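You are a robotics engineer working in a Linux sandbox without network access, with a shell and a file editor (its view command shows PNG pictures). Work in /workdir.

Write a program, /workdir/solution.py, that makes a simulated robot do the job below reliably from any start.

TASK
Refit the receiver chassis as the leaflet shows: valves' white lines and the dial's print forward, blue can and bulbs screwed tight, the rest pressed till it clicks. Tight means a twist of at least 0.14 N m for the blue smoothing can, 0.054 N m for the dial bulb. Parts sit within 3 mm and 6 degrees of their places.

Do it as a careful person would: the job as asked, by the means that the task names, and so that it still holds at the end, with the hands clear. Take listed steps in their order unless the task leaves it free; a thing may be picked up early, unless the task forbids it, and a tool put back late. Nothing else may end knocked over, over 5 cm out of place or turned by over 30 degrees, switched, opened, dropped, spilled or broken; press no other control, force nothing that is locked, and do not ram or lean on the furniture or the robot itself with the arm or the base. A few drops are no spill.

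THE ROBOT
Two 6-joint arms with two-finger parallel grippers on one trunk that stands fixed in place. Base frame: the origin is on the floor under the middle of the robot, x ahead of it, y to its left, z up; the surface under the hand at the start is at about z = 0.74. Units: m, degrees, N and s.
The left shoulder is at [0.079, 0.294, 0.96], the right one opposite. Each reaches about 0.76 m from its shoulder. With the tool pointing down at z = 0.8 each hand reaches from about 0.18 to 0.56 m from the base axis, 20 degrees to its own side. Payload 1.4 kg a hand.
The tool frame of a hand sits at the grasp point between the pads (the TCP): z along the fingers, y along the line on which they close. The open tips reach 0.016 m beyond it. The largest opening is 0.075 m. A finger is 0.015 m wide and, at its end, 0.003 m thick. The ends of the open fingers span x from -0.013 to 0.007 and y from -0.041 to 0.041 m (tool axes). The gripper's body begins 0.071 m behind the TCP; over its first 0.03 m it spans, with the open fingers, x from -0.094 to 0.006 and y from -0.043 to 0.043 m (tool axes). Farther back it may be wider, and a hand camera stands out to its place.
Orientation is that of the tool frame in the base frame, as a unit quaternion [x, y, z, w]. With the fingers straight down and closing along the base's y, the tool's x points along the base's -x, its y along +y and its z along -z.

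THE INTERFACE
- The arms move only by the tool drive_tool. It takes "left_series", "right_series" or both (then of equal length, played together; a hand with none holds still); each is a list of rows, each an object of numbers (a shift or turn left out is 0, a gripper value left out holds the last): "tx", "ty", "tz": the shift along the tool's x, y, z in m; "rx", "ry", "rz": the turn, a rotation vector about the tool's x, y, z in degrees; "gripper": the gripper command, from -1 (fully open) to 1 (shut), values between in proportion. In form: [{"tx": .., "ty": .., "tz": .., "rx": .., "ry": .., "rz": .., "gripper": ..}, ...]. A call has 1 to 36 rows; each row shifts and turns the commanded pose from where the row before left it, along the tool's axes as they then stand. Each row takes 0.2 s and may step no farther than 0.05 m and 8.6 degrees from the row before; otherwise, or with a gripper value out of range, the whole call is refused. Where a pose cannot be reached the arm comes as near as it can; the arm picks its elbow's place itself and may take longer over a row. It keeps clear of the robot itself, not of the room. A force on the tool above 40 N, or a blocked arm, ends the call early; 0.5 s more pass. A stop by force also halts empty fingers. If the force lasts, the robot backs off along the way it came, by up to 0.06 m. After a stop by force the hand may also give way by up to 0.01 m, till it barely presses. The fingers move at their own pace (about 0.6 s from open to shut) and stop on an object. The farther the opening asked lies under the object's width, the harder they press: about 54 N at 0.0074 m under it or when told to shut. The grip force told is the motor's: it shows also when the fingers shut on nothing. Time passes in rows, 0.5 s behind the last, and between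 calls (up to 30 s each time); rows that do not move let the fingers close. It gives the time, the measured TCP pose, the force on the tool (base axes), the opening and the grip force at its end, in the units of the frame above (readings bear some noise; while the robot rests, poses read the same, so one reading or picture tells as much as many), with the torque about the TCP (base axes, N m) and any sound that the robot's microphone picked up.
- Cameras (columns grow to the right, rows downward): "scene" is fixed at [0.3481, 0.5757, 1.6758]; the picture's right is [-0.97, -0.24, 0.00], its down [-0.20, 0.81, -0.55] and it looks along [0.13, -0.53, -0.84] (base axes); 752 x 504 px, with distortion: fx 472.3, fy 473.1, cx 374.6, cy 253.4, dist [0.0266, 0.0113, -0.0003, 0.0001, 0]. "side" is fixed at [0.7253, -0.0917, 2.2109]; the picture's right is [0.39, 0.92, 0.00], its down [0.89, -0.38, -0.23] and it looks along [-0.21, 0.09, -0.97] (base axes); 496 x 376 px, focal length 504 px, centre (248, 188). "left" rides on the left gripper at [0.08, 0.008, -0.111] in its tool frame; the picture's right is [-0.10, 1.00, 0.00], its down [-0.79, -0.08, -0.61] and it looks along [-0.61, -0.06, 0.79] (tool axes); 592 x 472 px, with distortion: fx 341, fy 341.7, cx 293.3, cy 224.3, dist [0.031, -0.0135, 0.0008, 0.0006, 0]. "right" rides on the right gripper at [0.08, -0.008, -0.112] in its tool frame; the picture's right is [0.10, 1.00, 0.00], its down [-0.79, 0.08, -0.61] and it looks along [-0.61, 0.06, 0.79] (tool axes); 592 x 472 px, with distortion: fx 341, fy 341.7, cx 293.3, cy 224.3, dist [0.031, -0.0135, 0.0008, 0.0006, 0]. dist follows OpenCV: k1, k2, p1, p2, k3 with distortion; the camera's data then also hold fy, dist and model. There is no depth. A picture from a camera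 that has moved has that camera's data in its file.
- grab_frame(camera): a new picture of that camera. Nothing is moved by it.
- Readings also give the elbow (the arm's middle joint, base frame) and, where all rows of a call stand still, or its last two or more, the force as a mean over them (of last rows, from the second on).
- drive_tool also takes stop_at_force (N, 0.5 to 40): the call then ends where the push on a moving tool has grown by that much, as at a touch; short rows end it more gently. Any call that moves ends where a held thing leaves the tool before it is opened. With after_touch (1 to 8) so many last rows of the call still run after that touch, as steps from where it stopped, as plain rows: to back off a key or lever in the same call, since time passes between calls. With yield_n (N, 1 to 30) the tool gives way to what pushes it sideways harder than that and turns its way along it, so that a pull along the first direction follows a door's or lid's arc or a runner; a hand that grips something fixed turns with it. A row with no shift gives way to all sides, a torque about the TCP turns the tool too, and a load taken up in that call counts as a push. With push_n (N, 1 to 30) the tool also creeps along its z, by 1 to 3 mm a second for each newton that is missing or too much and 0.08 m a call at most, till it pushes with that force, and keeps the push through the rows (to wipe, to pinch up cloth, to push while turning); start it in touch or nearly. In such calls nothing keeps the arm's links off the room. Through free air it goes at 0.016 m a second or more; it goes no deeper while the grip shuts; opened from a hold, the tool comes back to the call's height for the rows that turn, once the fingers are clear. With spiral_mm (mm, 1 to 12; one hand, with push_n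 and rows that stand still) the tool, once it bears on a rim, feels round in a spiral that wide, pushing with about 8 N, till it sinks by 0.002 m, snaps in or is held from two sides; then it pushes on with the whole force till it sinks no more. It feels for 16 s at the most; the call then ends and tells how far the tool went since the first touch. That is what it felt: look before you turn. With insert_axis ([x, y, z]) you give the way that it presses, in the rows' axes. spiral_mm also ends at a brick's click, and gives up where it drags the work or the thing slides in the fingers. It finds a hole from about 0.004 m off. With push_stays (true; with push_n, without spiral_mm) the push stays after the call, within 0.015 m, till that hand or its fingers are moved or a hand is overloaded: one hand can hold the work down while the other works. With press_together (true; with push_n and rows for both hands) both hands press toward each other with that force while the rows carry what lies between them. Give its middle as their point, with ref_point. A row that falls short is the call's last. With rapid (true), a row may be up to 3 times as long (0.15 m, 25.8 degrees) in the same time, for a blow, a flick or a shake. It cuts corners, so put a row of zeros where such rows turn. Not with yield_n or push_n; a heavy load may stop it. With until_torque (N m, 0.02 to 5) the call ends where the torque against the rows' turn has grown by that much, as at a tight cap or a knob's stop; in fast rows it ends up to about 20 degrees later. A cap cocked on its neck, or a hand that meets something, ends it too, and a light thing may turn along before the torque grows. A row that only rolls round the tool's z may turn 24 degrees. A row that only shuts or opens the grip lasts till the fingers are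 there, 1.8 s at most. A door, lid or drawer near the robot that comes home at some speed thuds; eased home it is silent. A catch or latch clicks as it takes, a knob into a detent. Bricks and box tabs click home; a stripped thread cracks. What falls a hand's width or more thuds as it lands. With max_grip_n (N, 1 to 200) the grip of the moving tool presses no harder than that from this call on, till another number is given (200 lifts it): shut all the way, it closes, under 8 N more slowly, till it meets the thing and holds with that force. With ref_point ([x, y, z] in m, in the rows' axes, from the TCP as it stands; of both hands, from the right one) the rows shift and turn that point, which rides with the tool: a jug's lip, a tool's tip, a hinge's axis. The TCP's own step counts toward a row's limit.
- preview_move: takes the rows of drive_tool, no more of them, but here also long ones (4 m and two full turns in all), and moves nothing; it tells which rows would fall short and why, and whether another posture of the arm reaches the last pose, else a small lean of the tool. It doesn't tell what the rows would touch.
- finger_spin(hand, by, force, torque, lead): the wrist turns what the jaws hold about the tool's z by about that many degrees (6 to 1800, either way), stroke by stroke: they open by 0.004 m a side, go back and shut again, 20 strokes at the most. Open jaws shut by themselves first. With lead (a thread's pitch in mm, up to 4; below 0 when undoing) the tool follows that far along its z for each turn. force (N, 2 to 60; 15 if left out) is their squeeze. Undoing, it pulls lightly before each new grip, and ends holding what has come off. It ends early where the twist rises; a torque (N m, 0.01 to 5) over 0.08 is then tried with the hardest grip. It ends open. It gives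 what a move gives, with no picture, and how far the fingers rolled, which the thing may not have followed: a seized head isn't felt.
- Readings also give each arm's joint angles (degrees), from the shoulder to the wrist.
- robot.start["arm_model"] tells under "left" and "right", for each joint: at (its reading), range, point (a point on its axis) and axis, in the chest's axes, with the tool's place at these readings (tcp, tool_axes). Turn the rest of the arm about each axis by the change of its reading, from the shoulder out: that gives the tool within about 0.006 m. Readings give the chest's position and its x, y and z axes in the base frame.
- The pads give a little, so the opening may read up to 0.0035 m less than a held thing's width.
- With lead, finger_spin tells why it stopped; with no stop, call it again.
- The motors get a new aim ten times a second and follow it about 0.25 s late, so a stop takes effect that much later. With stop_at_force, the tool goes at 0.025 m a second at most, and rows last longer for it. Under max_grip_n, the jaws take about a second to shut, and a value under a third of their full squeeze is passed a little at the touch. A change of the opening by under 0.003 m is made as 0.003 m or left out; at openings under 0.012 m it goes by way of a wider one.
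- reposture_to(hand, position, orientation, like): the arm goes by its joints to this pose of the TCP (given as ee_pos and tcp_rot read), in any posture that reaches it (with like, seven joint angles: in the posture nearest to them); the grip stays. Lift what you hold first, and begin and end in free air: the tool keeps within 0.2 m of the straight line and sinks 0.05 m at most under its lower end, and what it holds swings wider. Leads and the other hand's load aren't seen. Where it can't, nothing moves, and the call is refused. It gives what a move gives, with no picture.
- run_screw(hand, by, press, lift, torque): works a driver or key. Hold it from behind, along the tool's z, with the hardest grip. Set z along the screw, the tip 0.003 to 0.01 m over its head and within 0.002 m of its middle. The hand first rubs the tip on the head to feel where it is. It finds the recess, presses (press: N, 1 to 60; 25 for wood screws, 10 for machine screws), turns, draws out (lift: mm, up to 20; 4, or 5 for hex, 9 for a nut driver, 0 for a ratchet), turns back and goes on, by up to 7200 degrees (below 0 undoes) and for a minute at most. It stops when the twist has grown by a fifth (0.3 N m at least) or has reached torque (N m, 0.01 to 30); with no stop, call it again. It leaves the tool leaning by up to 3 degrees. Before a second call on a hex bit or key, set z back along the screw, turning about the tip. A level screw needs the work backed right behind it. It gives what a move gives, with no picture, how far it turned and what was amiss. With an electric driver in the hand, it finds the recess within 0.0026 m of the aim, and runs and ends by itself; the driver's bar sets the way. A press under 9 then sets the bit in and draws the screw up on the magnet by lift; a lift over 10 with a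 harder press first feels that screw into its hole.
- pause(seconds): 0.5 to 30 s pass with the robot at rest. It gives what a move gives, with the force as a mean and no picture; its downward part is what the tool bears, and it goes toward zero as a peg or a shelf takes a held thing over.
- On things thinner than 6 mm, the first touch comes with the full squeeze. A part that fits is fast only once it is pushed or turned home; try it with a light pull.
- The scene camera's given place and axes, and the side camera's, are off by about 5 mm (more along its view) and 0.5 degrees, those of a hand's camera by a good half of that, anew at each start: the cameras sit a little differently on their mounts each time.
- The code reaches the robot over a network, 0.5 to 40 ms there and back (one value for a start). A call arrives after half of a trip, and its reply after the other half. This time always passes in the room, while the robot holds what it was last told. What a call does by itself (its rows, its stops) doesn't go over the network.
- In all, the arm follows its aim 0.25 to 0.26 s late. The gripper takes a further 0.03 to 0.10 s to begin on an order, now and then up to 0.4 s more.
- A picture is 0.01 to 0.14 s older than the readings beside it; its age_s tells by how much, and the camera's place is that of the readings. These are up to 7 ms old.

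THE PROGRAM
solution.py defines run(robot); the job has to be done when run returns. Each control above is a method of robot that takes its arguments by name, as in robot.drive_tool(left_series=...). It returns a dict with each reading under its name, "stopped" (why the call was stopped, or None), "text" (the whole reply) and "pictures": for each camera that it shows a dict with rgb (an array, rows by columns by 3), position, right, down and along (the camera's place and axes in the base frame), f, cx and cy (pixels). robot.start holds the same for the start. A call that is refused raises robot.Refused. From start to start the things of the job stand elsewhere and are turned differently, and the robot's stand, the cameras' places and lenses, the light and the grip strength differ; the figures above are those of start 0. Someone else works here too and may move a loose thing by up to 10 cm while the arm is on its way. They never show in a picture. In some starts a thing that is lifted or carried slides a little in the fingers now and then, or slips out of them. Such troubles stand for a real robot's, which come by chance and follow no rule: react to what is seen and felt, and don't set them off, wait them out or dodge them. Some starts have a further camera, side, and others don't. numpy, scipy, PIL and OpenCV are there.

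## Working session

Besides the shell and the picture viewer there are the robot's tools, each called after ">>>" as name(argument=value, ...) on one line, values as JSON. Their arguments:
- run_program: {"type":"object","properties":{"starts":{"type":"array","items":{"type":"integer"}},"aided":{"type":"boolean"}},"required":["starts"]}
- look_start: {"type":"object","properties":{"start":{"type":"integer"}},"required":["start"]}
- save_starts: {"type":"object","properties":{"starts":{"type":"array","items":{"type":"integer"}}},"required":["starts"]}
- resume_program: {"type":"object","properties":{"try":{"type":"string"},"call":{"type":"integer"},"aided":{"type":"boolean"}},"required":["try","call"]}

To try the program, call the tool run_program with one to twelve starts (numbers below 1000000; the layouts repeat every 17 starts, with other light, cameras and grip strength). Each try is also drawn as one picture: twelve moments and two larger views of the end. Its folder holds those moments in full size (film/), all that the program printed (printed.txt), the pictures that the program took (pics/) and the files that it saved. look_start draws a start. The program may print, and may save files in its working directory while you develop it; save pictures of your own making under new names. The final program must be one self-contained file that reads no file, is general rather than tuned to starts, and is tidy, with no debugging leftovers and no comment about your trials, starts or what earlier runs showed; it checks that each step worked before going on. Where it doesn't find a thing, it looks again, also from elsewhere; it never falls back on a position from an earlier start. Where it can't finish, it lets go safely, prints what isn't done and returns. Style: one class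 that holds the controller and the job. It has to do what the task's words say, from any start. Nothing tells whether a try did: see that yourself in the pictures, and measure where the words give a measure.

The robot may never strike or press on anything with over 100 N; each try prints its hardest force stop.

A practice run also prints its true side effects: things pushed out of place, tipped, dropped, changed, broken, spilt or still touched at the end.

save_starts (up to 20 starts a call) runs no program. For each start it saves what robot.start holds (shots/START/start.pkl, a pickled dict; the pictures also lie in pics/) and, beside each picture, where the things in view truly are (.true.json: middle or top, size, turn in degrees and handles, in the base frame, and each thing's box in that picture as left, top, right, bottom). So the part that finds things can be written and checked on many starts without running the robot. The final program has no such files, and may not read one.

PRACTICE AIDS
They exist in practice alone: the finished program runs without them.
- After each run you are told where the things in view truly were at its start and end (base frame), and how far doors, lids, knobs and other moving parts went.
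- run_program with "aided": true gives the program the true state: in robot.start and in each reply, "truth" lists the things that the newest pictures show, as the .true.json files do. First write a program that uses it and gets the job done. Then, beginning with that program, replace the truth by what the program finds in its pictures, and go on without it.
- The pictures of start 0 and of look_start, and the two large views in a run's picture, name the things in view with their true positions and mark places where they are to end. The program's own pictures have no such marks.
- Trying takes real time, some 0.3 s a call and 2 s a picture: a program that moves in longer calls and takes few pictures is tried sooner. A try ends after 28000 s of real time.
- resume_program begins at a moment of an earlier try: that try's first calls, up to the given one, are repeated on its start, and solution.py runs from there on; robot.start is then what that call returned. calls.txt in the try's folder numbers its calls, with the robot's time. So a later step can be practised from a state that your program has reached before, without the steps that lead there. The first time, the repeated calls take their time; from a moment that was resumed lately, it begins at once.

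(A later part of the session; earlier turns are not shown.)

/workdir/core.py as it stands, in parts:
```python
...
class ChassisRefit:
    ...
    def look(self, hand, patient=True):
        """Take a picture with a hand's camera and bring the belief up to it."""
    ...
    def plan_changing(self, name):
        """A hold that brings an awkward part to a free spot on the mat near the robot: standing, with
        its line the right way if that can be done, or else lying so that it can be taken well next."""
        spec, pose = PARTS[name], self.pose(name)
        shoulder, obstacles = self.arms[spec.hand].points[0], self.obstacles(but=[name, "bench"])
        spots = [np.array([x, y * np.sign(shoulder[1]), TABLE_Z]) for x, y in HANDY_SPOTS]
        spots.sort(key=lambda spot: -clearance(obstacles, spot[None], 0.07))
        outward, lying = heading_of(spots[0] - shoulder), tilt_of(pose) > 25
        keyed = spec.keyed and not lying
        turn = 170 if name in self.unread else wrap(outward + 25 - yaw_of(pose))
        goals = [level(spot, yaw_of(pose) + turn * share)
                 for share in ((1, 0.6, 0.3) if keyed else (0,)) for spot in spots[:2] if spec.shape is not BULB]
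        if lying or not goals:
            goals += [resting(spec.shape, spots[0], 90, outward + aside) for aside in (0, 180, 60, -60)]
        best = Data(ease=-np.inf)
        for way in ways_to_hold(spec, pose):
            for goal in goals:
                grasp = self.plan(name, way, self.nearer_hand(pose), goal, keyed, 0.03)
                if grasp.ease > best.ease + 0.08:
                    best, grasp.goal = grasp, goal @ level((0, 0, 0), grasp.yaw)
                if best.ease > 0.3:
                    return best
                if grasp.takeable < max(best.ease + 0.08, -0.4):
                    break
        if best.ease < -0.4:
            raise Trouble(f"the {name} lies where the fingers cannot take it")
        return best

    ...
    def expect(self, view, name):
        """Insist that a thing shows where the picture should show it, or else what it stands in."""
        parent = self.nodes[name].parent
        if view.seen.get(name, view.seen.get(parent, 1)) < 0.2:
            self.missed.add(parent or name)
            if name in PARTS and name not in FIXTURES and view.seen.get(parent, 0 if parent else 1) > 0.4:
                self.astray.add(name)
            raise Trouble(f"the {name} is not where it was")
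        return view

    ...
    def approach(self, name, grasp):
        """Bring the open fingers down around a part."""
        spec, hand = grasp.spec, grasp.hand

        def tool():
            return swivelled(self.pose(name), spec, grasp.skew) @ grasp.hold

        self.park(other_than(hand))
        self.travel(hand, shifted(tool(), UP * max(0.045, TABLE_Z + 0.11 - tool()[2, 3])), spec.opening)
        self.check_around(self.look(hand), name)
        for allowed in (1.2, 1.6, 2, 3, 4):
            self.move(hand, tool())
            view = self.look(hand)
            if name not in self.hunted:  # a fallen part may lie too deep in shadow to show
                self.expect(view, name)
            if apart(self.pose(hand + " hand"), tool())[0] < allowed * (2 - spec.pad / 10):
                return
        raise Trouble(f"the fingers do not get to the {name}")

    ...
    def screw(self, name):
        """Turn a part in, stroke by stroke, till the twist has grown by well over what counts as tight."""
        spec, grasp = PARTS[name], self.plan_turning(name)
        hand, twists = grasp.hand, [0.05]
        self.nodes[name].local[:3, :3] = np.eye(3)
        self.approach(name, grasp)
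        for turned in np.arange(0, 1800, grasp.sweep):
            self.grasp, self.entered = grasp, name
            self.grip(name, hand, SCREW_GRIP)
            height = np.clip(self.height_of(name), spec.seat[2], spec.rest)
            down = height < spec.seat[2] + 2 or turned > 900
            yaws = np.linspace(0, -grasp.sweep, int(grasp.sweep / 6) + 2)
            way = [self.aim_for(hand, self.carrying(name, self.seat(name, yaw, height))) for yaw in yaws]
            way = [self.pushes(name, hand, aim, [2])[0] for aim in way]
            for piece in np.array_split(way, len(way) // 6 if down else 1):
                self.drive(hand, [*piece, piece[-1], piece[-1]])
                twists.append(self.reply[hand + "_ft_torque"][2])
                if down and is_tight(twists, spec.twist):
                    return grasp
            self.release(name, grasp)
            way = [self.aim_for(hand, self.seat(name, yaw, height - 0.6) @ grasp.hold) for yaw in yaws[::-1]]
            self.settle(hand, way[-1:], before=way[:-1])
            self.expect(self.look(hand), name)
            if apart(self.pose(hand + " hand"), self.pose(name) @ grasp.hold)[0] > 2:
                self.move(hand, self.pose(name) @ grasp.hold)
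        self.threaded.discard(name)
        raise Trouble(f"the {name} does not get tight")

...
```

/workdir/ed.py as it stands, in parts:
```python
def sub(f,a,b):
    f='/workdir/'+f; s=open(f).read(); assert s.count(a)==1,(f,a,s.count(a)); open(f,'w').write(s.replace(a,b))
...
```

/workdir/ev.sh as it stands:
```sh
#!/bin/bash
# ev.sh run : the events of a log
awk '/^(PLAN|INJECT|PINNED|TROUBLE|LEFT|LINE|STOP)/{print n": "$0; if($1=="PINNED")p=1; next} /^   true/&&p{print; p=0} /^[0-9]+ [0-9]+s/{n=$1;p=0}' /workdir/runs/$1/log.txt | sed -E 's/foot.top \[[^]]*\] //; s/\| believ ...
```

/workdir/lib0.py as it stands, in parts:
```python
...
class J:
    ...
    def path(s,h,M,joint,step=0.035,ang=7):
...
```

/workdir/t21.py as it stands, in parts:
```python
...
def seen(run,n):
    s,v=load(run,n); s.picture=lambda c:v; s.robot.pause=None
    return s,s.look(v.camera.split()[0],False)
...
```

```bash
cd /workdir && grep -v "fit p" runs/041_start37/log.txt | cut -c1-190 | head -90
```

```text
=== fetch second coil can (call 155)
PLAN second coil can fitting right lean 100 turn -75 yaw 150.0 skew 0 sweep 0 ease -0.69
PLAN second coil can changing right lean -100 turn 105 yaw -285.0 skew 0 sweep 0 ease -0.30 [344 -27 757] tilt 90 to -136
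156 383s r 36 [738.1 -424.1 845.1] err z845.1 [0.2 -0.3 -0.4 -0.2 0.1 -0.1] F [-2 0 -0] [0.00 -0.01 0.00] gap 47.1 0.1  
IMPATIENT
      p159r second coil can 0.00 in hand [-12.0 -85.2 33.5]
TROUBLE <run_path>.Trouble: the second coil can is not where it was
=== draw_back (call 159)
162 393s r 17 [738.2 -422.1 926.2] err z926.2 [-0.2 1.4 -1.7 0.0 0.3 0.3] F [3 -1 0] [-0.01 0.02 0.02] gap 47.1 0.1  
163 400s r 30 [259.9 -307.8 979.6] err z979.6 [0.0 0.8 0.5 0.1 0.1 -0.1] F [-1 0 -0] [0.00 0.02 0.01] gap 47.1 0.0  
=== fetch second coil can (call 165)
=== hunt second coil can (call 165)
166 405s r 14 [396.8 -394.1 866.8] err z866.8 [0.4 0.6 0.9 -0.0 0.1 0.1] F [1 -0 1] [0.03 -0.01 -0.01] gap 74.9 0.0  
      p167r second coil can 0.00 in hand [409836.2 576.3 287840.4]
168 411s r 8 [403.7 -383.3 873.6] err z873.6 [-0.4 1.4 0.5 0.1 0.2 -0.0] F [1 1 0] [0.00 0.03 -0.03] gap 74.9 0.1  
      p169r second coil can 0.00 in hand [409606.2 -812.6 288178.7]
170 416s r 15 [586.6 -300.1 929.3] err z929.3 [-0.6 1.5 -0.7 0.0 0.2 0.0] F [-5 -1 -1] [0.03 -0.03 0.01] gap 74.9 0.1  
      p171r second coil can 0.00 in hand [289478.4 1513.8 408753.3]
172 420s r 15 [406.0 -383.5 873.8] err z873.8 [0.7 0.7 -0.3 -0.1 0.1 0.1] F [-0 0 0] [-0.01 -0.02 0.03] gap 74.9 0.1  
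      p173r second coil can 0.00 in hand [409804.7 -315.4 287897.6]
PINNED [707 -442 762] 0.57 [726 -445 757] t87/31
   true second coil can [722 -444 757] foot/top [0.733, 0.78] yaw 209.0 tilt 90 | believed [727.5 -446.3 755.9] yaw 28.9 tilt 89.5 
PLAN second coil can fitting right lean 110 turn -90 yaw 120.0 skew 0 sweep 0 ease -0.57
PLAN second coil can changing right lean -90 turn 105 yaw 22.5 skew 0 sweep 0 ease -0.32 [300 -130 740] tilt 0 to 0
175 457s r 44 [741.9 -422.7 849.3] err z849.3 [0.8 0.9 2.7 -0.1 -0.2 0.0] F [1 0 0] [0.03 0.03 0.00] gap 47.1 0.0  
      p176r second coil can 0.38 in hand [-9.7 -90.4 36.0]
177 461s r 14 [748.0 -430.8 798.0] err z798.0 [10.3 -5.1 44.9 -0.7 -7.4 -2.2] F [1 -1 4] [-0.04 0.07 -0.03] gap 46.7 0.0  
IMPATIENT
      p180r second coil can 0.00 in hand [-11.7 -43.2 11.8]
181 468s r 7 [750.4 -431.0 797.7] err z797.7 [10.6 -5.2 44.2 -0.9 -6.8 -2.2] F [-3 0 6] [-0.02 0.11 -0.04] gap 46.7 0.1  
IMPATIENT
      p184r second coil can 0.00 in hand [-13.4 -43.4 10.2]
185 474s r 7 [750.9 -431.1 798.0] err z798.0 [11.1 -5.3 44.5 -0.8 -6.9 -2.1] F [-1 0 4] [-0.04 0.10 -0.03] gap 46.7 0.1  
IMPATIENT
      p188r second coil can 0.00 in hand [-13.9 -43.3 10.4]
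189 480s r 7 [751.1 -431.3 798.5] err z798.5 [11.2 -5.5 45.0 -0.9 -7.9 -2.2] F [5 -0 3] [0.01 0.10 -0.04] gap 46.4 0.1  
IMPATIENT
      p192r second coil can 0.00 in hand [-14.6 -43.4 10.1]
193 486s r 7 [751.1 -430.8 798.2] err z798.2 [11.2 -5.0 44.7 -0.7 -7.2 -1.8] F [-0 0 3] [-0.04 0.06 -0.03] gap 46.7 0.0  
IMPATIENT
      p196r second coil can 0.00 in hand [-14.6 -43.5 10.5]
TROUBLE <run_path>.Trouble: the fingers do not get to the second coil can
=== draw_back (call 196)
199 496s r 23 [751.9 -429.0 934.5] err z934.5 [0.1 2.2 1.1 -0.3 -0.2 0.3] F [8 -1 -2] [-0.02 0.06 0.05] gap 47.1 0.0  
200 504s r 33 [261.6 -311.0 977.5] err z977.5 [0.9 0.3 -0.7 0.0 0.2 -0.0] F [1 0 0] [-0.01 -0.01 0.01] gap 47.1 0.1  
=== fetch second coil can (call 202)
PLAN second coil can fitting right lean 110 turn -52 yaw 82.5 skew 0 sweep 0 ease -0.60
PLAN second coil can changing right lean -90 turn 105 yaw -157.5 skew 0 sweep 0 ease -0.36 [300 -130 740] tilt 0 to 0
203 521s r 32 [742.1 -424.0 849.5] err z849.5 [0.6 0.4 2.4 0.0 -0.2 0.3] F [0 -0 -0] [0.01 0.03 0.01] gap 47.1 0.0  
IMPATIENT
      p206r second coil can 0.00 in hand [-4.4 -90.5 36.5]
TROUBLE <run_path>.Trouble: the second coil can is not where it was
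=== draw_back (call 206)
209 530s r 15 [743.0 -423.6 925.7] err z925.7 [0.8 -0.1 4.7 0.1 -0.5 0.1] F [-2 0 -0] [0.04 0.01 0.04] gap 47.1 0.0  
210 538s r 32 [258.6 -316.0 978.8] err z978.8 [-1.3 -0.7 -0.5 0.1 0.0 -0.1] F [0 1 -0] [0.02 -0.03 -0.01] gap 47.1 0.1  
=== fetch second coil can (call 212)
=== hunt second coil can (call 212)
213 542s r 14 [397.3 -392.2 867.6] err z867.6 [0.1 0.8 -0.3 -0.1 0.2 0.0] F [1 0 -0] [-0.01 0.01 0.01] gap 74.9 0.2  
      p214r second coil can 0.00 in hand [409370.0 1897.9 288499.1]
215 548s r 8 [403.7 -386.5 873.6] err z873.6 [-0.9 0.5 -0.6 0.1 0.2 -0.1] F [-0 -0 -1] [0.00 -0.03 0.03] gap 74.9 0.0  
      p216r second coil can 0.00 in hand [410596.3 -824.7 286766.3]
217 552s r 15 [590.3 -303.5 931.3] err z931.3 [0.4 1.0 0.9 0.2 -0.0 0.1] F [-0 0 0] [-0.02 0.03 0.05] gap 74.9 0.0  
      p218r second coil can 0.00 in hand [288510.5 -2331.0 409435.1]
219 558s r 18 [405.7 -386.8 871.8] err z871.8 [0.4 0.4 -1.5 0.1 0.4 -0.0] F [1 -0 -0] [0.00 0.02 0.00] gap 74.9 0.1  
      p220r second coil can 0.00 in hand [408699.1 854.6 289460.9]
PINNED [708 -446 762] 0.52 [735 -446 757] t90/20
   true second coil can [731 -445 757] foot/top [0.737, 0.777] yaw 201.0 tilt 90 | believed [734.4 -446.3 757.1] yaw 19.9 tilt 89.6 
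PLAN second coil can fitting right lean 120 turn -45 yaw 112.5 skew 0 sweep 0 ease -0.64
TROUBLE <run_path>.Trouble: the second coil can lies where the fingers cannot take it
=== draw_back (call 220)
223 585s r 10 [405.4 -386.7 903.0] err z903.0 [-0.5 -0.0 -0.1 -0.1 -0.1 -0.1] F [-1 0 0] [-0.02 0.01 -0.01] gap 74.9 0.0  
224 589s r 14 [259.7 -310.4 980.2] err z980.2 [-0.1 -0.1 0.7 -0.0 -0.0 0.0] F [-0 0 -0] [0.01 -0.03 0.00] gap 74.9 0.1  
=== fetch second coil can (call 226)
PLAN second coil can fitting right lean 120 turn -45 yaw 112.5 skew 0 sweep 0 ease -0.63
TROUBLE <run_path>.Trouble: the second coil can lies where the fingers cannot take it
=== draw_back (call 226)
=== fetch second coil can (call 230)
PLAN second coil can fitting right lean 120 turn -45 yaw 112.5 skew 0 sweep 0 ease -0.63
TROUBLE <run_path>.Trouble: the second coil can lies where the fingers cannot take it
=== draw_back (call 230)
=== fetch second coil can (call 234)
PLAN second coil can fitting right lean 120 turn -45 yaw 112.5 skew 0 sweep 0 ease -0.63
TROUBLE <run_path>.Trouble: the second coil can lies where the fingers cannot take it
=== draw_back (call 234)
```

```bash
cd /workdir && sed -i 's/-0.4):/-0.2):/; s/best.ease < -0.4:/best.ease < -0.2:/' src/g_plan.py && cat > /tmp/e3.py <<'EOF'
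import sys; sys.path.insert(0,'/workdir')
from ed import *
sub('src/h_work.py','''            view = self.look(hand)
            if name not in self.hunted:  # a fallen part may lie too deep in shadow to show
                self.expect(view, name)
''','''            self.expect(self.look(hand), name)
''')
sub('src/h_work.py','''        if view.seen.get(name, view.seen.get(parent, 1)) < 0.2:
''','''        faint = not parent and name in self.missed & self.hunted  # missed, yet found again: it may lie in shadow
        if view.seen.get(name, view.seen.get(parent, 1)) < 0.2 and not faint:
''')
EOF
python /tmp/e3.py; ./build.sh dev.py x1.py xfull.py; awk 'length>120' core.py
```

```text
(no output)
```

>>> run_program(starts=[42,44,39,57,58,60,62,63], aided=true)

```text
start 42: the program ran to its end; ended at 1266 s after 578 calls; force stops 1, the hardest at 40 N; side effects: none; picture: runs/042_start42/film.png
truly, at the start (base frame, m): receiver chassis middle [0.616, 0.008, 0.784], turned -92.0 degrees; black dial glass middle [0.476, -0.393, 0.774], turned -162.0 degrees; red valve middle [0.56, 0.233, 0.787], turned -62.0 degrees; gold valve middle [0.496, 0.23, 0.787], turned -122.0 degrees; grey valve middle [0.556, 0.299, 0.783], turned -77.0 degrees; glass valve middle [0.62, 0.303, 0.792], turned -102.0 degrees; black valve middle [0.624, 0.237, 0.789], turned -47.0 degrees; cream tuning drum middle [0.492, 0.296, 0.758], turned -87.0 degrees; copper coil can middle [0.587, -0.223, 0.779], turned -90.0 degrees; silver valve screen middle [0.52, 0.382, 0.771], turned -88.0 degrees; copper coil can middle [0.587, -0.289, 0.779], turned -90.0 degrees; silver valve screen middle [0.696, 0.362, 0.771], turned -100.0 degrees; blue smoothing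 can middle [0.523, -0.29, 0.781], turned -90.0 degrees; green voltage plug middle [0.523, -0.224, 0.758], turned -90.0 degrees; dial bulb middle [0.459, -0.224, 0.761], turned -90.0 degrees; dial bulb middle [0.459, -0.29, 0.761], turned -90.0 degrees
truly, at the end (base frame, m): receiver chassis middle [0.616, 0.008, 0.784], turned -92.0 degrees; black dial glass middle [0.552, 0.01, 0.81], turned -92.0 degrees; red valve middle [0.687, 0.134, 0.823], turned -92.0 degrees; gold valve middle [0.684, 0.004, 0.823], turned -92.0 degrees; grey valve middle [0.617, 0.07, 0.819], turned -93.0 degrees; glass valve middle [0.616, 0.006, 0.828], turned -91.0 degrees; black valve middle [0.614, -0.058, 0.825], turned -91.0 degrees; cream tuning drum middle [0.619, 0.136, 0.823], turned -107.0 degrees; copper coil can middle [0.685, 0.069, 0.816], turned -46.0 degrees; silver valve screen middle [0.687, 0.134, 0.813], turned -112.0 degrees; copper coil can middle [0.682, -0.061, 0.816], turned -69.0 degrees; silver valve screen middle [0.684, 0.004, 0.813], turned -86.0 degrees; blue smoothing can middle [0.612, -0.122, 0.818], turned -69.0 degrees; green voltage plug middle [0.55, -0.132, 0.796], turned 28.0 degrees; dial bulb middle [0.556, 0.111, 0.812], turned -62.0 degrees; dial bulb middle [0.551, -0.092, 0.812], turned -69.0 degrees
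The chassis is refitted.

start 44: the program ran to its end; ended at 1327 s after 616 calls; force stops 0; side effects: none; picture: runs/042_start44/film.png
truly, at the start (base frame, m): receiver chassis middle [0.609, 0.003, 0.784], turned -83.0 degrees; black dial glass middle [0.503, -0.406, 0.774], turned -167.0 degrees; red valve middle [0.552, 0.234, 0.787], turned -59.0 degrees; gold valve middle [0.488, 0.228, 0.787], turned -119.0 degrees; grey valve middle [0.545, 0.3, 0.783], turned -74.0 degrees; glass valve middle [0.609, 0.306, 0.792], turned -99.0 degrees; black valve middle [0.615, 0.24, 0.789], turned -44.0 degrees; cream tuning drum middle [0.482, 0.294, 0.758], turned -84.0 degrees; copper coil can middle [0.592, -0.217, 0.779], turned -89.0 degrees; silver valve screen middle [0.435, 0.403, 0.771], turned -89.0 degrees; copper coil can middle [0.594, -0.283, 0.779], turned -89.0 degrees; silver valve screen middle [0.563, 0.394, 0.771], turned -91.0 degrees; blue smoothing can middle [0.53, -0.284, 0.781], turned -89.0 degrees; green voltage plug middle [0.528, -0.218, 0.758], turned -89.0 degrees; dial bulb middle [0.464, -0.219, 0.761], turned -89.0 degrees; dial bulb middle [0.466, -0.285, 0.761], turned -89.0 degrees
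truly, at the end (base frame, m): receiver chassis middle [0.609, 0.003, 0.784], turned -83.0 degrees; black dial glass middle [0.546, -0.005, 0.81], turned -83.0 degrees; red valve middle [0.661, 0.138, 0.823], turned -83.0 degrees; gold valve middle [0.677, 0.01, 0.823], turned -83.0 degrees; grey valve middle [0.601, 0.065, 0.819], turned -84.0 degrees; glass valve middle [0.609, 0.001, 0.828], turned -83.0 degrees; black valve middle [0.617, -0.062, 0.825], turned -83.0 degrees; cream tuning drum middle [0.593, 0.13, 0.823], turned -113.0 degrees; copper coil can middle [0.669, 0.074, 0.816], turned -53.0 degrees; silver valve screen middle [0.661, 0.138, 0.813], turned -120.0 degrees; copper coil can middle [0.685, -0.055, 0.816], turned -68.0 degrees; silver valve screen middle [0.677, 0.009, 0.813], turned -99.0 degrees; blue smoothing can middle [0.625, -0.126, 0.818], turned -75.0 degrees; green voltage plug middle [0.565, -0.146, 0.796], turned -84.0 degrees; dial bulb middle [0.535, 0.097, 0.812], turned -63.0 degrees; dial bulb middle [0.56, -0.106, 0.812], turned -68.0 degrees
The chassis is refitted.

start 39: the program ran to its end; ended at 1154 s after 501 calls; force stops 0; side effects: none; picture: runs/042_start39/film.png
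truly, at the start (base frame, m): receiver chassis middle [0.525, -0.005, 0.784], turned -90.0 degrees; black dial glass middle [0.596, -0.382, 0.774], turned -158.0 degrees; red valve middle [0.512, 0.222, 0.787], turned -69.0 degrees; gold valve middle [0.448, 0.227, 0.787], turned -129.0 degrees; grey valve middle [0.517, 0.288, 0.783], turned -84.0 degrees; glass valve middle [0.58, 0.284, 0.792], turned -109.0 degrees; black valve middle [0.576, 0.218, 0.789], turned -54.0 degrees; cream tuning drum middle [0.453, 0.293, 0.758], turned -94.0 degrees; copper coil can middle [0.59, -0.232, 0.779], turned -95.0 degrees; silver valve screen middle [0.487, 0.378, 0.771], turned -105.0 degrees; copper coil can middle [0.584, -0.298, 0.779], turned -95.0 degrees; silver valve screen middle [0.616, 0.41, 0.771], turned -118.0 degrees; blue smoothing can middle [0.52, -0.292, 0.781], turned -95.0 degrees; green voltage plug middle [0.526, -0.226, 0.758], turned -95.0 degrees; dial bulb middle [0.462, -0.221, 0.761], turned -95.0 degrees; dial bulb middle [0.457, -0.287, 0.761], turned -95.0 degrees
truly, at the end (base frame, m): receiver chassis middle [0.525, -0.005, 0.784], turned -90.0 degrees; black dial glass middle [0.462, -0.006, 0.81], turned -90.0 degrees; red valve middle [0.593, 0.123, 0.823], turned -91.0 degrees; gold valve middle [0.593, -0.007, 0.823], turned -90.0 degrees; grey valve middle [0.525, 0.057, 0.819], turned -91.0 degrees; glass valve middle [0.525, -0.007, 0.828], turned -90.0 degrees; black valve middle [0.525, -0.071, 0.825], turned -90.0 degrees; cream tuning drum middle [0.525, 0.123, 0.823], turned 150.0 degrees; copper coil can middle [0.593, 0.058, 0.816], turned -97.0 degrees; silver valve screen middle [0.593, 0.123, 0.813], turned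 -128.0 degrees; copper coil can middle [0.594, -0.072, 0.816], turned -75.0 degrees; silver valve screen middle [0.593, -0.007, 0.813], turned -163.0 degrees; blue smoothing can middle [0.526, -0.135, 0.818], turned -75.0 degrees; green voltage plug middle [0.464, -0.147, 0.796], turned -90.0 degrees; dial bulb middle [0.463, 0.097, 0.812], turned -60.0 degrees; dial bulb middle [0.464, -0.107, 0.812], turned -68.0 degrees
The chassis is refitted.

start 57: the program ran to its end; ended at 1172 s after 535 calls; force stops 0; side effects: none; picture: runs/042_start57/film.png
truly, at the start (base frame, m): receiver chassis middle [0.546, -0.01, 0.784], turned -94.0 degrees; black dial glass middle [0.509, -0.412, 0.774], turned -157.0 degrees; red valve middle [0.497, 0.224, 0.787], turned -68.0 degrees; gold valve middle [0.433, 0.227, 0.787], turned -128.0 degrees; grey valve middle [0.501, 0.29, 0.783], turned -83.0 degrees; glass valve middle [0.564, 0.287, 0.792], turned -108.0 degrees; black valve middle [0.561, 0.221, 0.789], turned -53.0 degrees; cream tuning drum middle [0.437, 0.293, 0.758], turned -93.0 degrees; copper coil can middle [0.601, -0.238, 0.779], turned -95.0 degrees; silver valve screen middle [0.474, 0.403, 0.771], turned -58.0 degrees; copper coil can middle [0.595, -0.304, 0.779], turned -95.0 degrees; silver valve screen middle [0.555, 0.36, 0.771], turned -81.0 degrees; blue smoothing can middle [0.531, -0.299, 0.781], turned -95.0 degrees; green voltage plug middle [0.537, -0.233, 0.758], turned -95.0 degrees; dial bulb middle [0.473, -0.228, 0.761], turned -95.0 degrees; dial bulb middle [0.468, -0.294, 0.761], turned -95.0 degrees
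truly, at the end (base frame, m): receiver chassis middle [0.546, -0.01, 0.784], turned -94.0 degrees; black dial glass middle [0.482, -0.005, 0.81], turned -94.0 degrees; red valve middle [0.622, 0.113, 0.823], turned -94.0 degrees; gold valve middle [0.614, -0.016, 0.823], turned -94.0 degrees; grey valve middle [0.55, 0.052, 0.819], turned -94.0 degrees; glass valve middle [0.546, -0.012, 0.828], turned -93.0 degrees; black valve middle [0.542, -0.076, 0.825], turned -94.0 degrees; cream tuning drum middle [0.555, 0.118, 0.823], turned -101.0 degrees; copper coil can middle [0.618, 0.049, 0.816], turned -101.0 degrees; silver valve screen middle [0.622, 0.113, 0.813], turned -92.0 degrees; copper coil can middle [0.61, -0.081, 0.816], turned -71.0 degrees; silver valve screen middle [0.614, -0.016, 0.813], turned -94.0 degrees; blue smoothing can middle [0.538, -0.14, 0.818], turned -86.0 degrees; green voltage plug middle [0.475, -0.147, 0.796], turned -101.0 degrees; dial bulb middle [0.491, 0.096, 0.812], turned -64.0 degrees; dial bulb middle [0.478, -0.108, 0.812], turned -72.0 degrees
The chassis is refitted.

start 58: the program ran to its end; ended at 1190 s after 534 calls; force stops 0; side effects: none; picture: runs/042_start58/film.png
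truly, at the start (base frame, m): receiver chassis middle [0.528, -0.01, 0.784], turned -90.0 degrees; black dial glass middle [0.642, -0.4, 0.774], turned -145.0 degrees; red valve middle [0.535, 0.202, 0.787], turned -69.0 degrees; gold valve middle [0.472, 0.207, 0.787], turned -129.0 degrees; grey valve middle [0.54, 0.268, 0.783], turned -84.0 degrees; glass valve middle [0.604, 0.263, 0.792], turned -109.0 degrees; black valve middle [0.599, 0.197, 0.789], turned -54.0 degrees; cream tuning drum middle [0.477, 0.273, 0.758], turned -94.0 degrees; copper coil can middle [0.602, -0.23, 0.779], turned -90.0 degrees; silver valve screen middle [0.457, 0.371, 0.771], turned -103.0 degrees; copper coil can middle [0.602, -0.296, 0.779], turned -90.0 degrees; silver valve screen middle [0.533, 0.358, 0.771], turned -77.0 degrees; blue smoothing can middle [0.538, -0.296, 0.781], turned -90.0 degrees; green voltage plug middle [0.538, -0.23, 0.758], turned -90.0 degrees; dial bulb middle [0.474, -0.229, 0.761], turned -90.0 degrees; dial bulb middle [0.474, -0.295, 0.761], turned -90.0 degrees
truly, at the end (base frame, m): receiver chassis middle [0.528, -0.01, 0.784], turned -90.0 degrees; black dial glass middle [0.464, -0.009, 0.81], turned -91.0 degrees; red valve middle [0.596, 0.118, 0.823], turned -91.0 degrees; gold valve middle [0.595, -0.012, 0.823], turned -90.0 degrees; grey valve middle [0.528, 0.052, 0.819], turned -91.0 degrees; glass valve middle [0.528, -0.012, 0.828], turned -90.0 degrees; black valve middle [0.527, -0.076, 0.825], turned -90.0 degrees; cream tuning drum middle [0.528, 0.118, 0.823], turned 150.0 degrees; copper coil can middle [0.596, 0.053, 0.816], turned -91.0 degrees; silver valve screen middle [0.596, 0.118, 0.813], turned -133.0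 degrees; copper coil can middle [0.595, -0.077, 0.816], turned -68.0 degrees; silver valve screen middle [0.596, -0.012, 0.813], turned -116.0 degrees; blue smoothing can middle [0.527, -0.14, 0.818], turned -75.0 degrees; green voltage plug middle [0.465, -0.151, 0.796], turned -91.0 degrees; dial bulb middle [0.466, 0.093, 0.812], turned -54.0 degrees; dial bulb middle [0.465, -0.111, 0.812], turned -60.0 degrees
The chassis is refitted.

start 60: the program ran to its end; ended at 1275 s after 590 calls; force stops 1, the hardest at 40 N; side effects: none; picture: runs/042_start60/film.png
truly, at the start (base frame, m): receiver chassis middle [0.563, 0.0, 0.784], turned -89.0 degrees; black dial glass middle [0.569, -0.406, 0.774], turned -162.0 degrees; red valve middle [0.484, 0.235, 0.787], turned -70.0 degrees; gold valve middle [0.42, 0.241, 0.787], turned -130.0 degrees; grey valve middle [0.49, 0.3, 0.783], turned -85.0 degrees; glass valve middle [0.554, 0.294, 0.792], turned -110.0 degrees; black valve middle [0.547, 0.229, 0.789], turned -55.0 degrees; cream tuning drum middle [0.426, 0.306, 0.758], turned -95.0 degrees; copper coil can middle [0.616, -0.221, 0.779], turned -87.0 degrees; silver valve screen middle [0.429, 0.38, 0.771], turned -69.0 degrees; copper coil can middle [0.62, -0.287, 0.779], turned -87.0 degrees; silver valve screen middle [0.689, 0.247, 0.771], turned -87.0 degrees; blue smoothing can middle [0.556, -0.29, 0.781], turned -87.0 degrees; green voltage plug middle [0.552, -0.224, 0.758], turned -87.0 degrees; dial bulb middle [0.489, -0.227, 0.761], turned -87.0 degrees; dial bulb middle [0.492, -0.293, 0.761], turned -87.0 degrees
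truly, at the end (base frame, m): receiver chassis middle [0.563, -0.001, 0.784], turned -89.0 degrees; black dial glass middle [0.499, -0.002, 0.81], turned -89.0 degrees; red valve middle [0.63, 0.128, 0.823], turned -90.0 degrees; gold valve middle [0.631, -0.001, 0.823], turned -89.0 degrees; grey valve middle [0.562, 0.061, 0.819], turned -89.0 degrees; glass valve middle [0.563, -0.003, 0.828], turned -89.0 degrees; black valve middle [0.564, -0.066, 0.825], turned -89.0 degrees; cream tuning drum middle [0.562, 0.127, 0.823], turned -104.0 degrees; copper coil can middle [0.63, 0.063, 0.816], turned -60.0 degrees; silver valve screen middle [0.63, 0.128, 0.813], turned -98.0 degrees; copper coil can middle [0.632, -0.067, 0.816], turned -67.0 degrees; silver valve screen middle [0.631, -0.002, 0.813], turned -50.0 degrees; blue smoothing can middle [0.565, -0.131, 0.818], turned -75.0 degrees; green voltage plug middle [0.503, -0.143, 0.796], turned -82.0 degrees; dial bulb middle [0.5, 0.101, 0.812], turned -60.0 degrees; dial bulb middle [0.503, -0.103, 0.812], turned -67.0 degrees
At the dial glass: the dial glass does not click home.
The chassis is refitted.

start 62: the program ran to its end; ended at 1650 s after 722 calls; force stops 0; side effects: none; picture: runs/042_start62/film.png
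truly, at the start (base frame, m): receiver chassis middle [0.595, -0.001, 0.784], turned -92.0 degrees; black dial glass middle [0.616, -0.39, 0.774], turned -171.0 degrees; red valve middle [0.478, 0.234, 0.787], turned -63.0 degrees; gold valve middle [0.414, 0.231, 0.787], turned -123.0 degrees; grey valve middle [0.475, 0.3, 0.783], turned -78.0 degrees; glass valve middle [0.539, 0.302, 0.792], turned -103.0 degrees; black valve middle [0.542, 0.236, 0.789], turned -48.0 degrees; cream tuning drum middle [0.411, 0.297, 0.758], turned -88.0 degrees; copper coil can middle [0.641, -0.219, 0.779], turned -82.0 degrees; silver valve screen middle [0.406, 0.387, 0.771], turned -77.0 degrees; copper coil can middle [0.65, -0.284, 0.779], turned -82.0 degrees; silver valve screen middle [0.685, 0.282, 0.771], turned -80.0 degrees; blue smoothing can middle [0.587, -0.294, 0.781], turned -82.0 degrees; green voltage plug middle [0.577, -0.228, 0.758], turned -82.0 degrees; dial bulb middle [0.514, -0.238, 0.761], turned -82.0 degrees; dial bulb middle [0.524, -0.303, 0.761], turned -82.0 degrees
truly, at the end (base frame, m): receiver chassis middle [0.594, -0.001, 0.784], turned -92.0 degrees; black dial glass middle [0.53, 0.001, 0.81], turned -92.0 degrees; red valve middle [0.666, 0.125, 0.823], turned -92.0 degrees; gold valve middle [0.662, -0.004, 0.823], turned -92.0 degrees; grey valve middle [0.596, 0.061, 0.819], turned -92.0 degrees; glass valve middle [0.594, -0.003, 0.828], turned -91.0 degrees; black valve middle [0.592, -0.067, 0.825], turned -92.0 degrees; cream tuning drum middle [0.598, 0.127, 0.823], turned -107.0 degrees; copper coil can middle [0.664, 0.06, 0.816], turned -54.0 degrees; silver valve screen middle [0.666, 0.125, 0.813], turned -108.0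 degrees; copper coil can middle [0.66, -0.07, 0.816], turned -62.0 degrees; silver valve screen middle [0.662, -0.005, 0.813], turned -60.0 degrees; blue smoothing can middle [0.591, -0.131, 0.818], turned -62.0 degrees; green voltage plug middle [0.528, -0.141, 0.796], turned -69.0 degrees; dial bulb middle [0.535, 0.103, 0.812], turned -47.0 degrees; dial bulb middle [0.529, -0.101, 0.812], turned -61.0 degrees
At the red valve: the red valve is not in the fingers.
At the red valve: the red valve is not in the fingers.
At the black valve: the black valve is not where it was.
The chassis is refitted.

start 63: the program ran to its end; ended at 1192 s after 535 calls; force stops 0; side effects: none; picture: runs/042_start63/film.png
truly, at the start (base frame, m): receiver chassis middle [0.594, -0.002, 0.784], turned -93.0 degrees; black dial glass middle [0.549, -0.388, 0.774], turned -147.0 degrees; red valve middle [0.504, 0.234, 0.787], turned -64.0 degrees; gold valve middle [0.44, 0.233, 0.787], turned -124.0 degrees; grey valve middle [0.503, 0.3, 0.783], turned -79.0 degrees; glass valve middle [0.567, 0.301, 0.792], turned -104.0 degrees; black valve middle [0.568, 0.235, 0.789], turned -49.0 degrees; cream tuning drum middle [0.439, 0.299, 0.758], turned -89.0 degrees; copper coil can middle [0.628, -0.224, 0.779], turned -89.0 degrees; silver valve screen middle [0.492, 0.402, 0.771], turned -79.0 degrees; copper coil can middle [0.629, -0.29, 0.779], turned -89.0 degrees; silver valve screen middle [0.648, 0.257, 0.771], turned -120.0 degrees; blue smoothing can middle [0.565, -0.291, 0.781], turned -89.0 degrees; green voltage plug middle [0.564, -0.225, 0.758], turned -89.0 degrees; dial bulb middle [0.5, -0.227, 0.761], turned -89.0 degrees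; dial bulb middle [0.501, -0.293, 0.761], turned -89.0 degrees
truly, at the end (base frame, m): receiver chassis middle [0.594, -0.002, 0.784], turned -93.0 degrees; black dial glass middle [0.53, 0.002, 0.81], turned -93.0 degrees; red valve middle [0.668, 0.122, 0.823], turned -94.0 degrees; gold valve middle [0.661, -0.008, 0.823], turned -94.0 degrees; grey valve middle [0.597, 0.06, 0.819], turned -94.0 degrees; glass valve middle [0.594, -0.004, 0.828], turned -93.0 degrees; black valve middle [0.59, -0.068, 0.825], turned -93.0 degrees; cream tuning drum middle [0.601, 0.125, 0.823], turned -108.0 degrees; copper coil can middle [0.665, 0.057, 0.816], turned -63.0 degrees; silver valve screen middle [0.669, 0.122, 0.813], turned -113.0 degrees; copper coil can middle [0.658, -0.073, 0.816], turned -70.0 degrees; silver valve screen middle [0.662, -0.008, 0.813], turned -160.0 degrees; blue smoothing can middle [0.587, -0.132, 0.818], turned -71.0 degrees; green voltage plug middle [0.524, -0.141, 0.796], turned -79.0 degrees; dial bulb middle [0.537, 0.103, 0.812], turned -56.0 degrees; dial bulb middle [0.526, -0.101, 0.812], turned -71.0 degrees
The chassis is refitted.
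```

```bash
cd /workdir; cp -r src src_042; ./ev.sh 042_start62 160 | head -50; cat sec.sh
```

```text
14: LINE glass valve False 2.8 [-13.0]
14: LINE red valve True 30.8 [27.0]
14: LINE gold valve True -33.2 [-33.0]
14: LINE grey valve True 12.8 [12.0]
14: LINE black valve False 2.8 [42.0]
18: PLAN gold valve fitting left lean 50 turn -15 yaw 0.0 ease 0.96
25: LINE gold valve True -31.5 [-33.0]
43: LEFT gold valve snap
43: PLAN red valve fitting left lean 40 turn -22 yaw 0.0 ease 0.98
50: LINE red valve True 27.8 [27.0]
50: STOP stopped in row 5 (left hand): the held thing left the tool; the commanded pose is now the measured one
53: TROUBLE <run_path>. red valve is not in the fingers
66: PINNED [500 224 775] 0.45 [506 223 768] t96/-18
   T [511 221 770] yaw -21.0 tilt 95 
66: PLAN red valve changing left lean 130 turn 8 yaw -7.5 ease 0.94 [291 78 755] tilt 90 to -44
77: LINE red valve True 81.5 [-22.0]
77: STOP stopped in row 4 (left hand): the held thing left the tool; the commanded pose is now the measured one
80: TROUBLE <run_path>. red valve is not in the fingers
93: PINNED [484 217 775] 0.57 [484 217 768] t95/-20
   T [488 215 770] yaw -24.0 tilt 93 
93: PLAN red valve changing left lean 110 turn 22 yaw -22.5 ease 0.99 [291 78 755] tilt 90 to -44
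102: LINE red valve True 72.5 [-24.0]
120: PINNED [311 38 760] 0.57 [312 39 755] t94/-40
   T [315 39 754] yaw -43.0 tilt 93 
120: PLAN red valve changing left lean 80 turn 8 yaw -142.5 ease 0.94 [320 50 740] tilt 0 to 0
131: LINE red valve True 53.5 [-43.0]
139: STOP stops so far: 1 stopped in row 1 (left hand): the arm was blocked (hand on something outside); the commanded pose is now the measured one
142: PLAN red valve fitting left lean 40 turn -30 yaw 0.0 ease 0.98
149: LINE red valve True -3.1 [-4.0]
165: LEFT red valve snap
165: PLAN first screen fitting left lean 45 turn 15 yaw -30.0 ease 1.00
185: LEFT first screen snap
185: PLAN second screen fitting left lean 55 turn -30 yaw 22.5 ease 0.94
208: LEFT second screen snap
208: PLAN first coil can fitting right lean 65 turn -22 yaw 37.5 ease 0.31
233: LEFT first coil can snap
233: PLAN second coil can fitting right lean 50 turn -8 yaw 30.0 ease 1.00
258: LEFT second coil can snap
261: TROUBLE <run_path>. black valve is not where it was
268: LINE glass valve False 2.8 [-13.0]
268: LINE black valve False 2.8 [-30.0]
276: PINNED [571 239 760] 0.47 [581 240 762] t118/-6
   T [585 237 764] yaw -30.0 tilt 118 
276: PLAN black valve changing left lean 140 turn 15 yaw -15.0 ease 0.99 [289 80 755] tilt 90 to -44
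289: LINE black valve False 178.5 [-29.0]
307: PINNED [320 50 760] 0.60 [325 46 754] t93/-44
   T [328 46 754] yaw -47.0 tilt 95 
307: PLAN black valve changing left lean 80 turn 8 yaw -142.5 ease 0.95 [320 50 740] tilt 0 to 0
318: LINE black valve True 55.0 [-47.0]
328: PLAN black valve fitting left lean 45 turn -38 yaw 0.0 ease 1.00
#!/bin/bash
# sec.sh run "from pattern" "to pattern" [width] : part of a log, compact
f=$(ls -d /workdir/runs/$1)/log.txt
awk -v a="$2" -v b="$3" '$0~a{p=1} p{print} p&&$0~b{exit}' $f | grep -v "^   fit p" | sed -E 's/^([0-9]+) [0-9]+s ([lr] [0-9]+) \[[^]]*\] err/\1 \2/; s/foot.top \[[^]]*\] //; s/believed //; s/^   true [a-z ]*/   T /; s/^ +/ /; s/-0\.0+([] ])/0\1/g; s/([[ -])0\./\1./g; s/(yaw -?[0-9]+)\.[0-9]/\1/g' | cut -c1-${4:-170}
```

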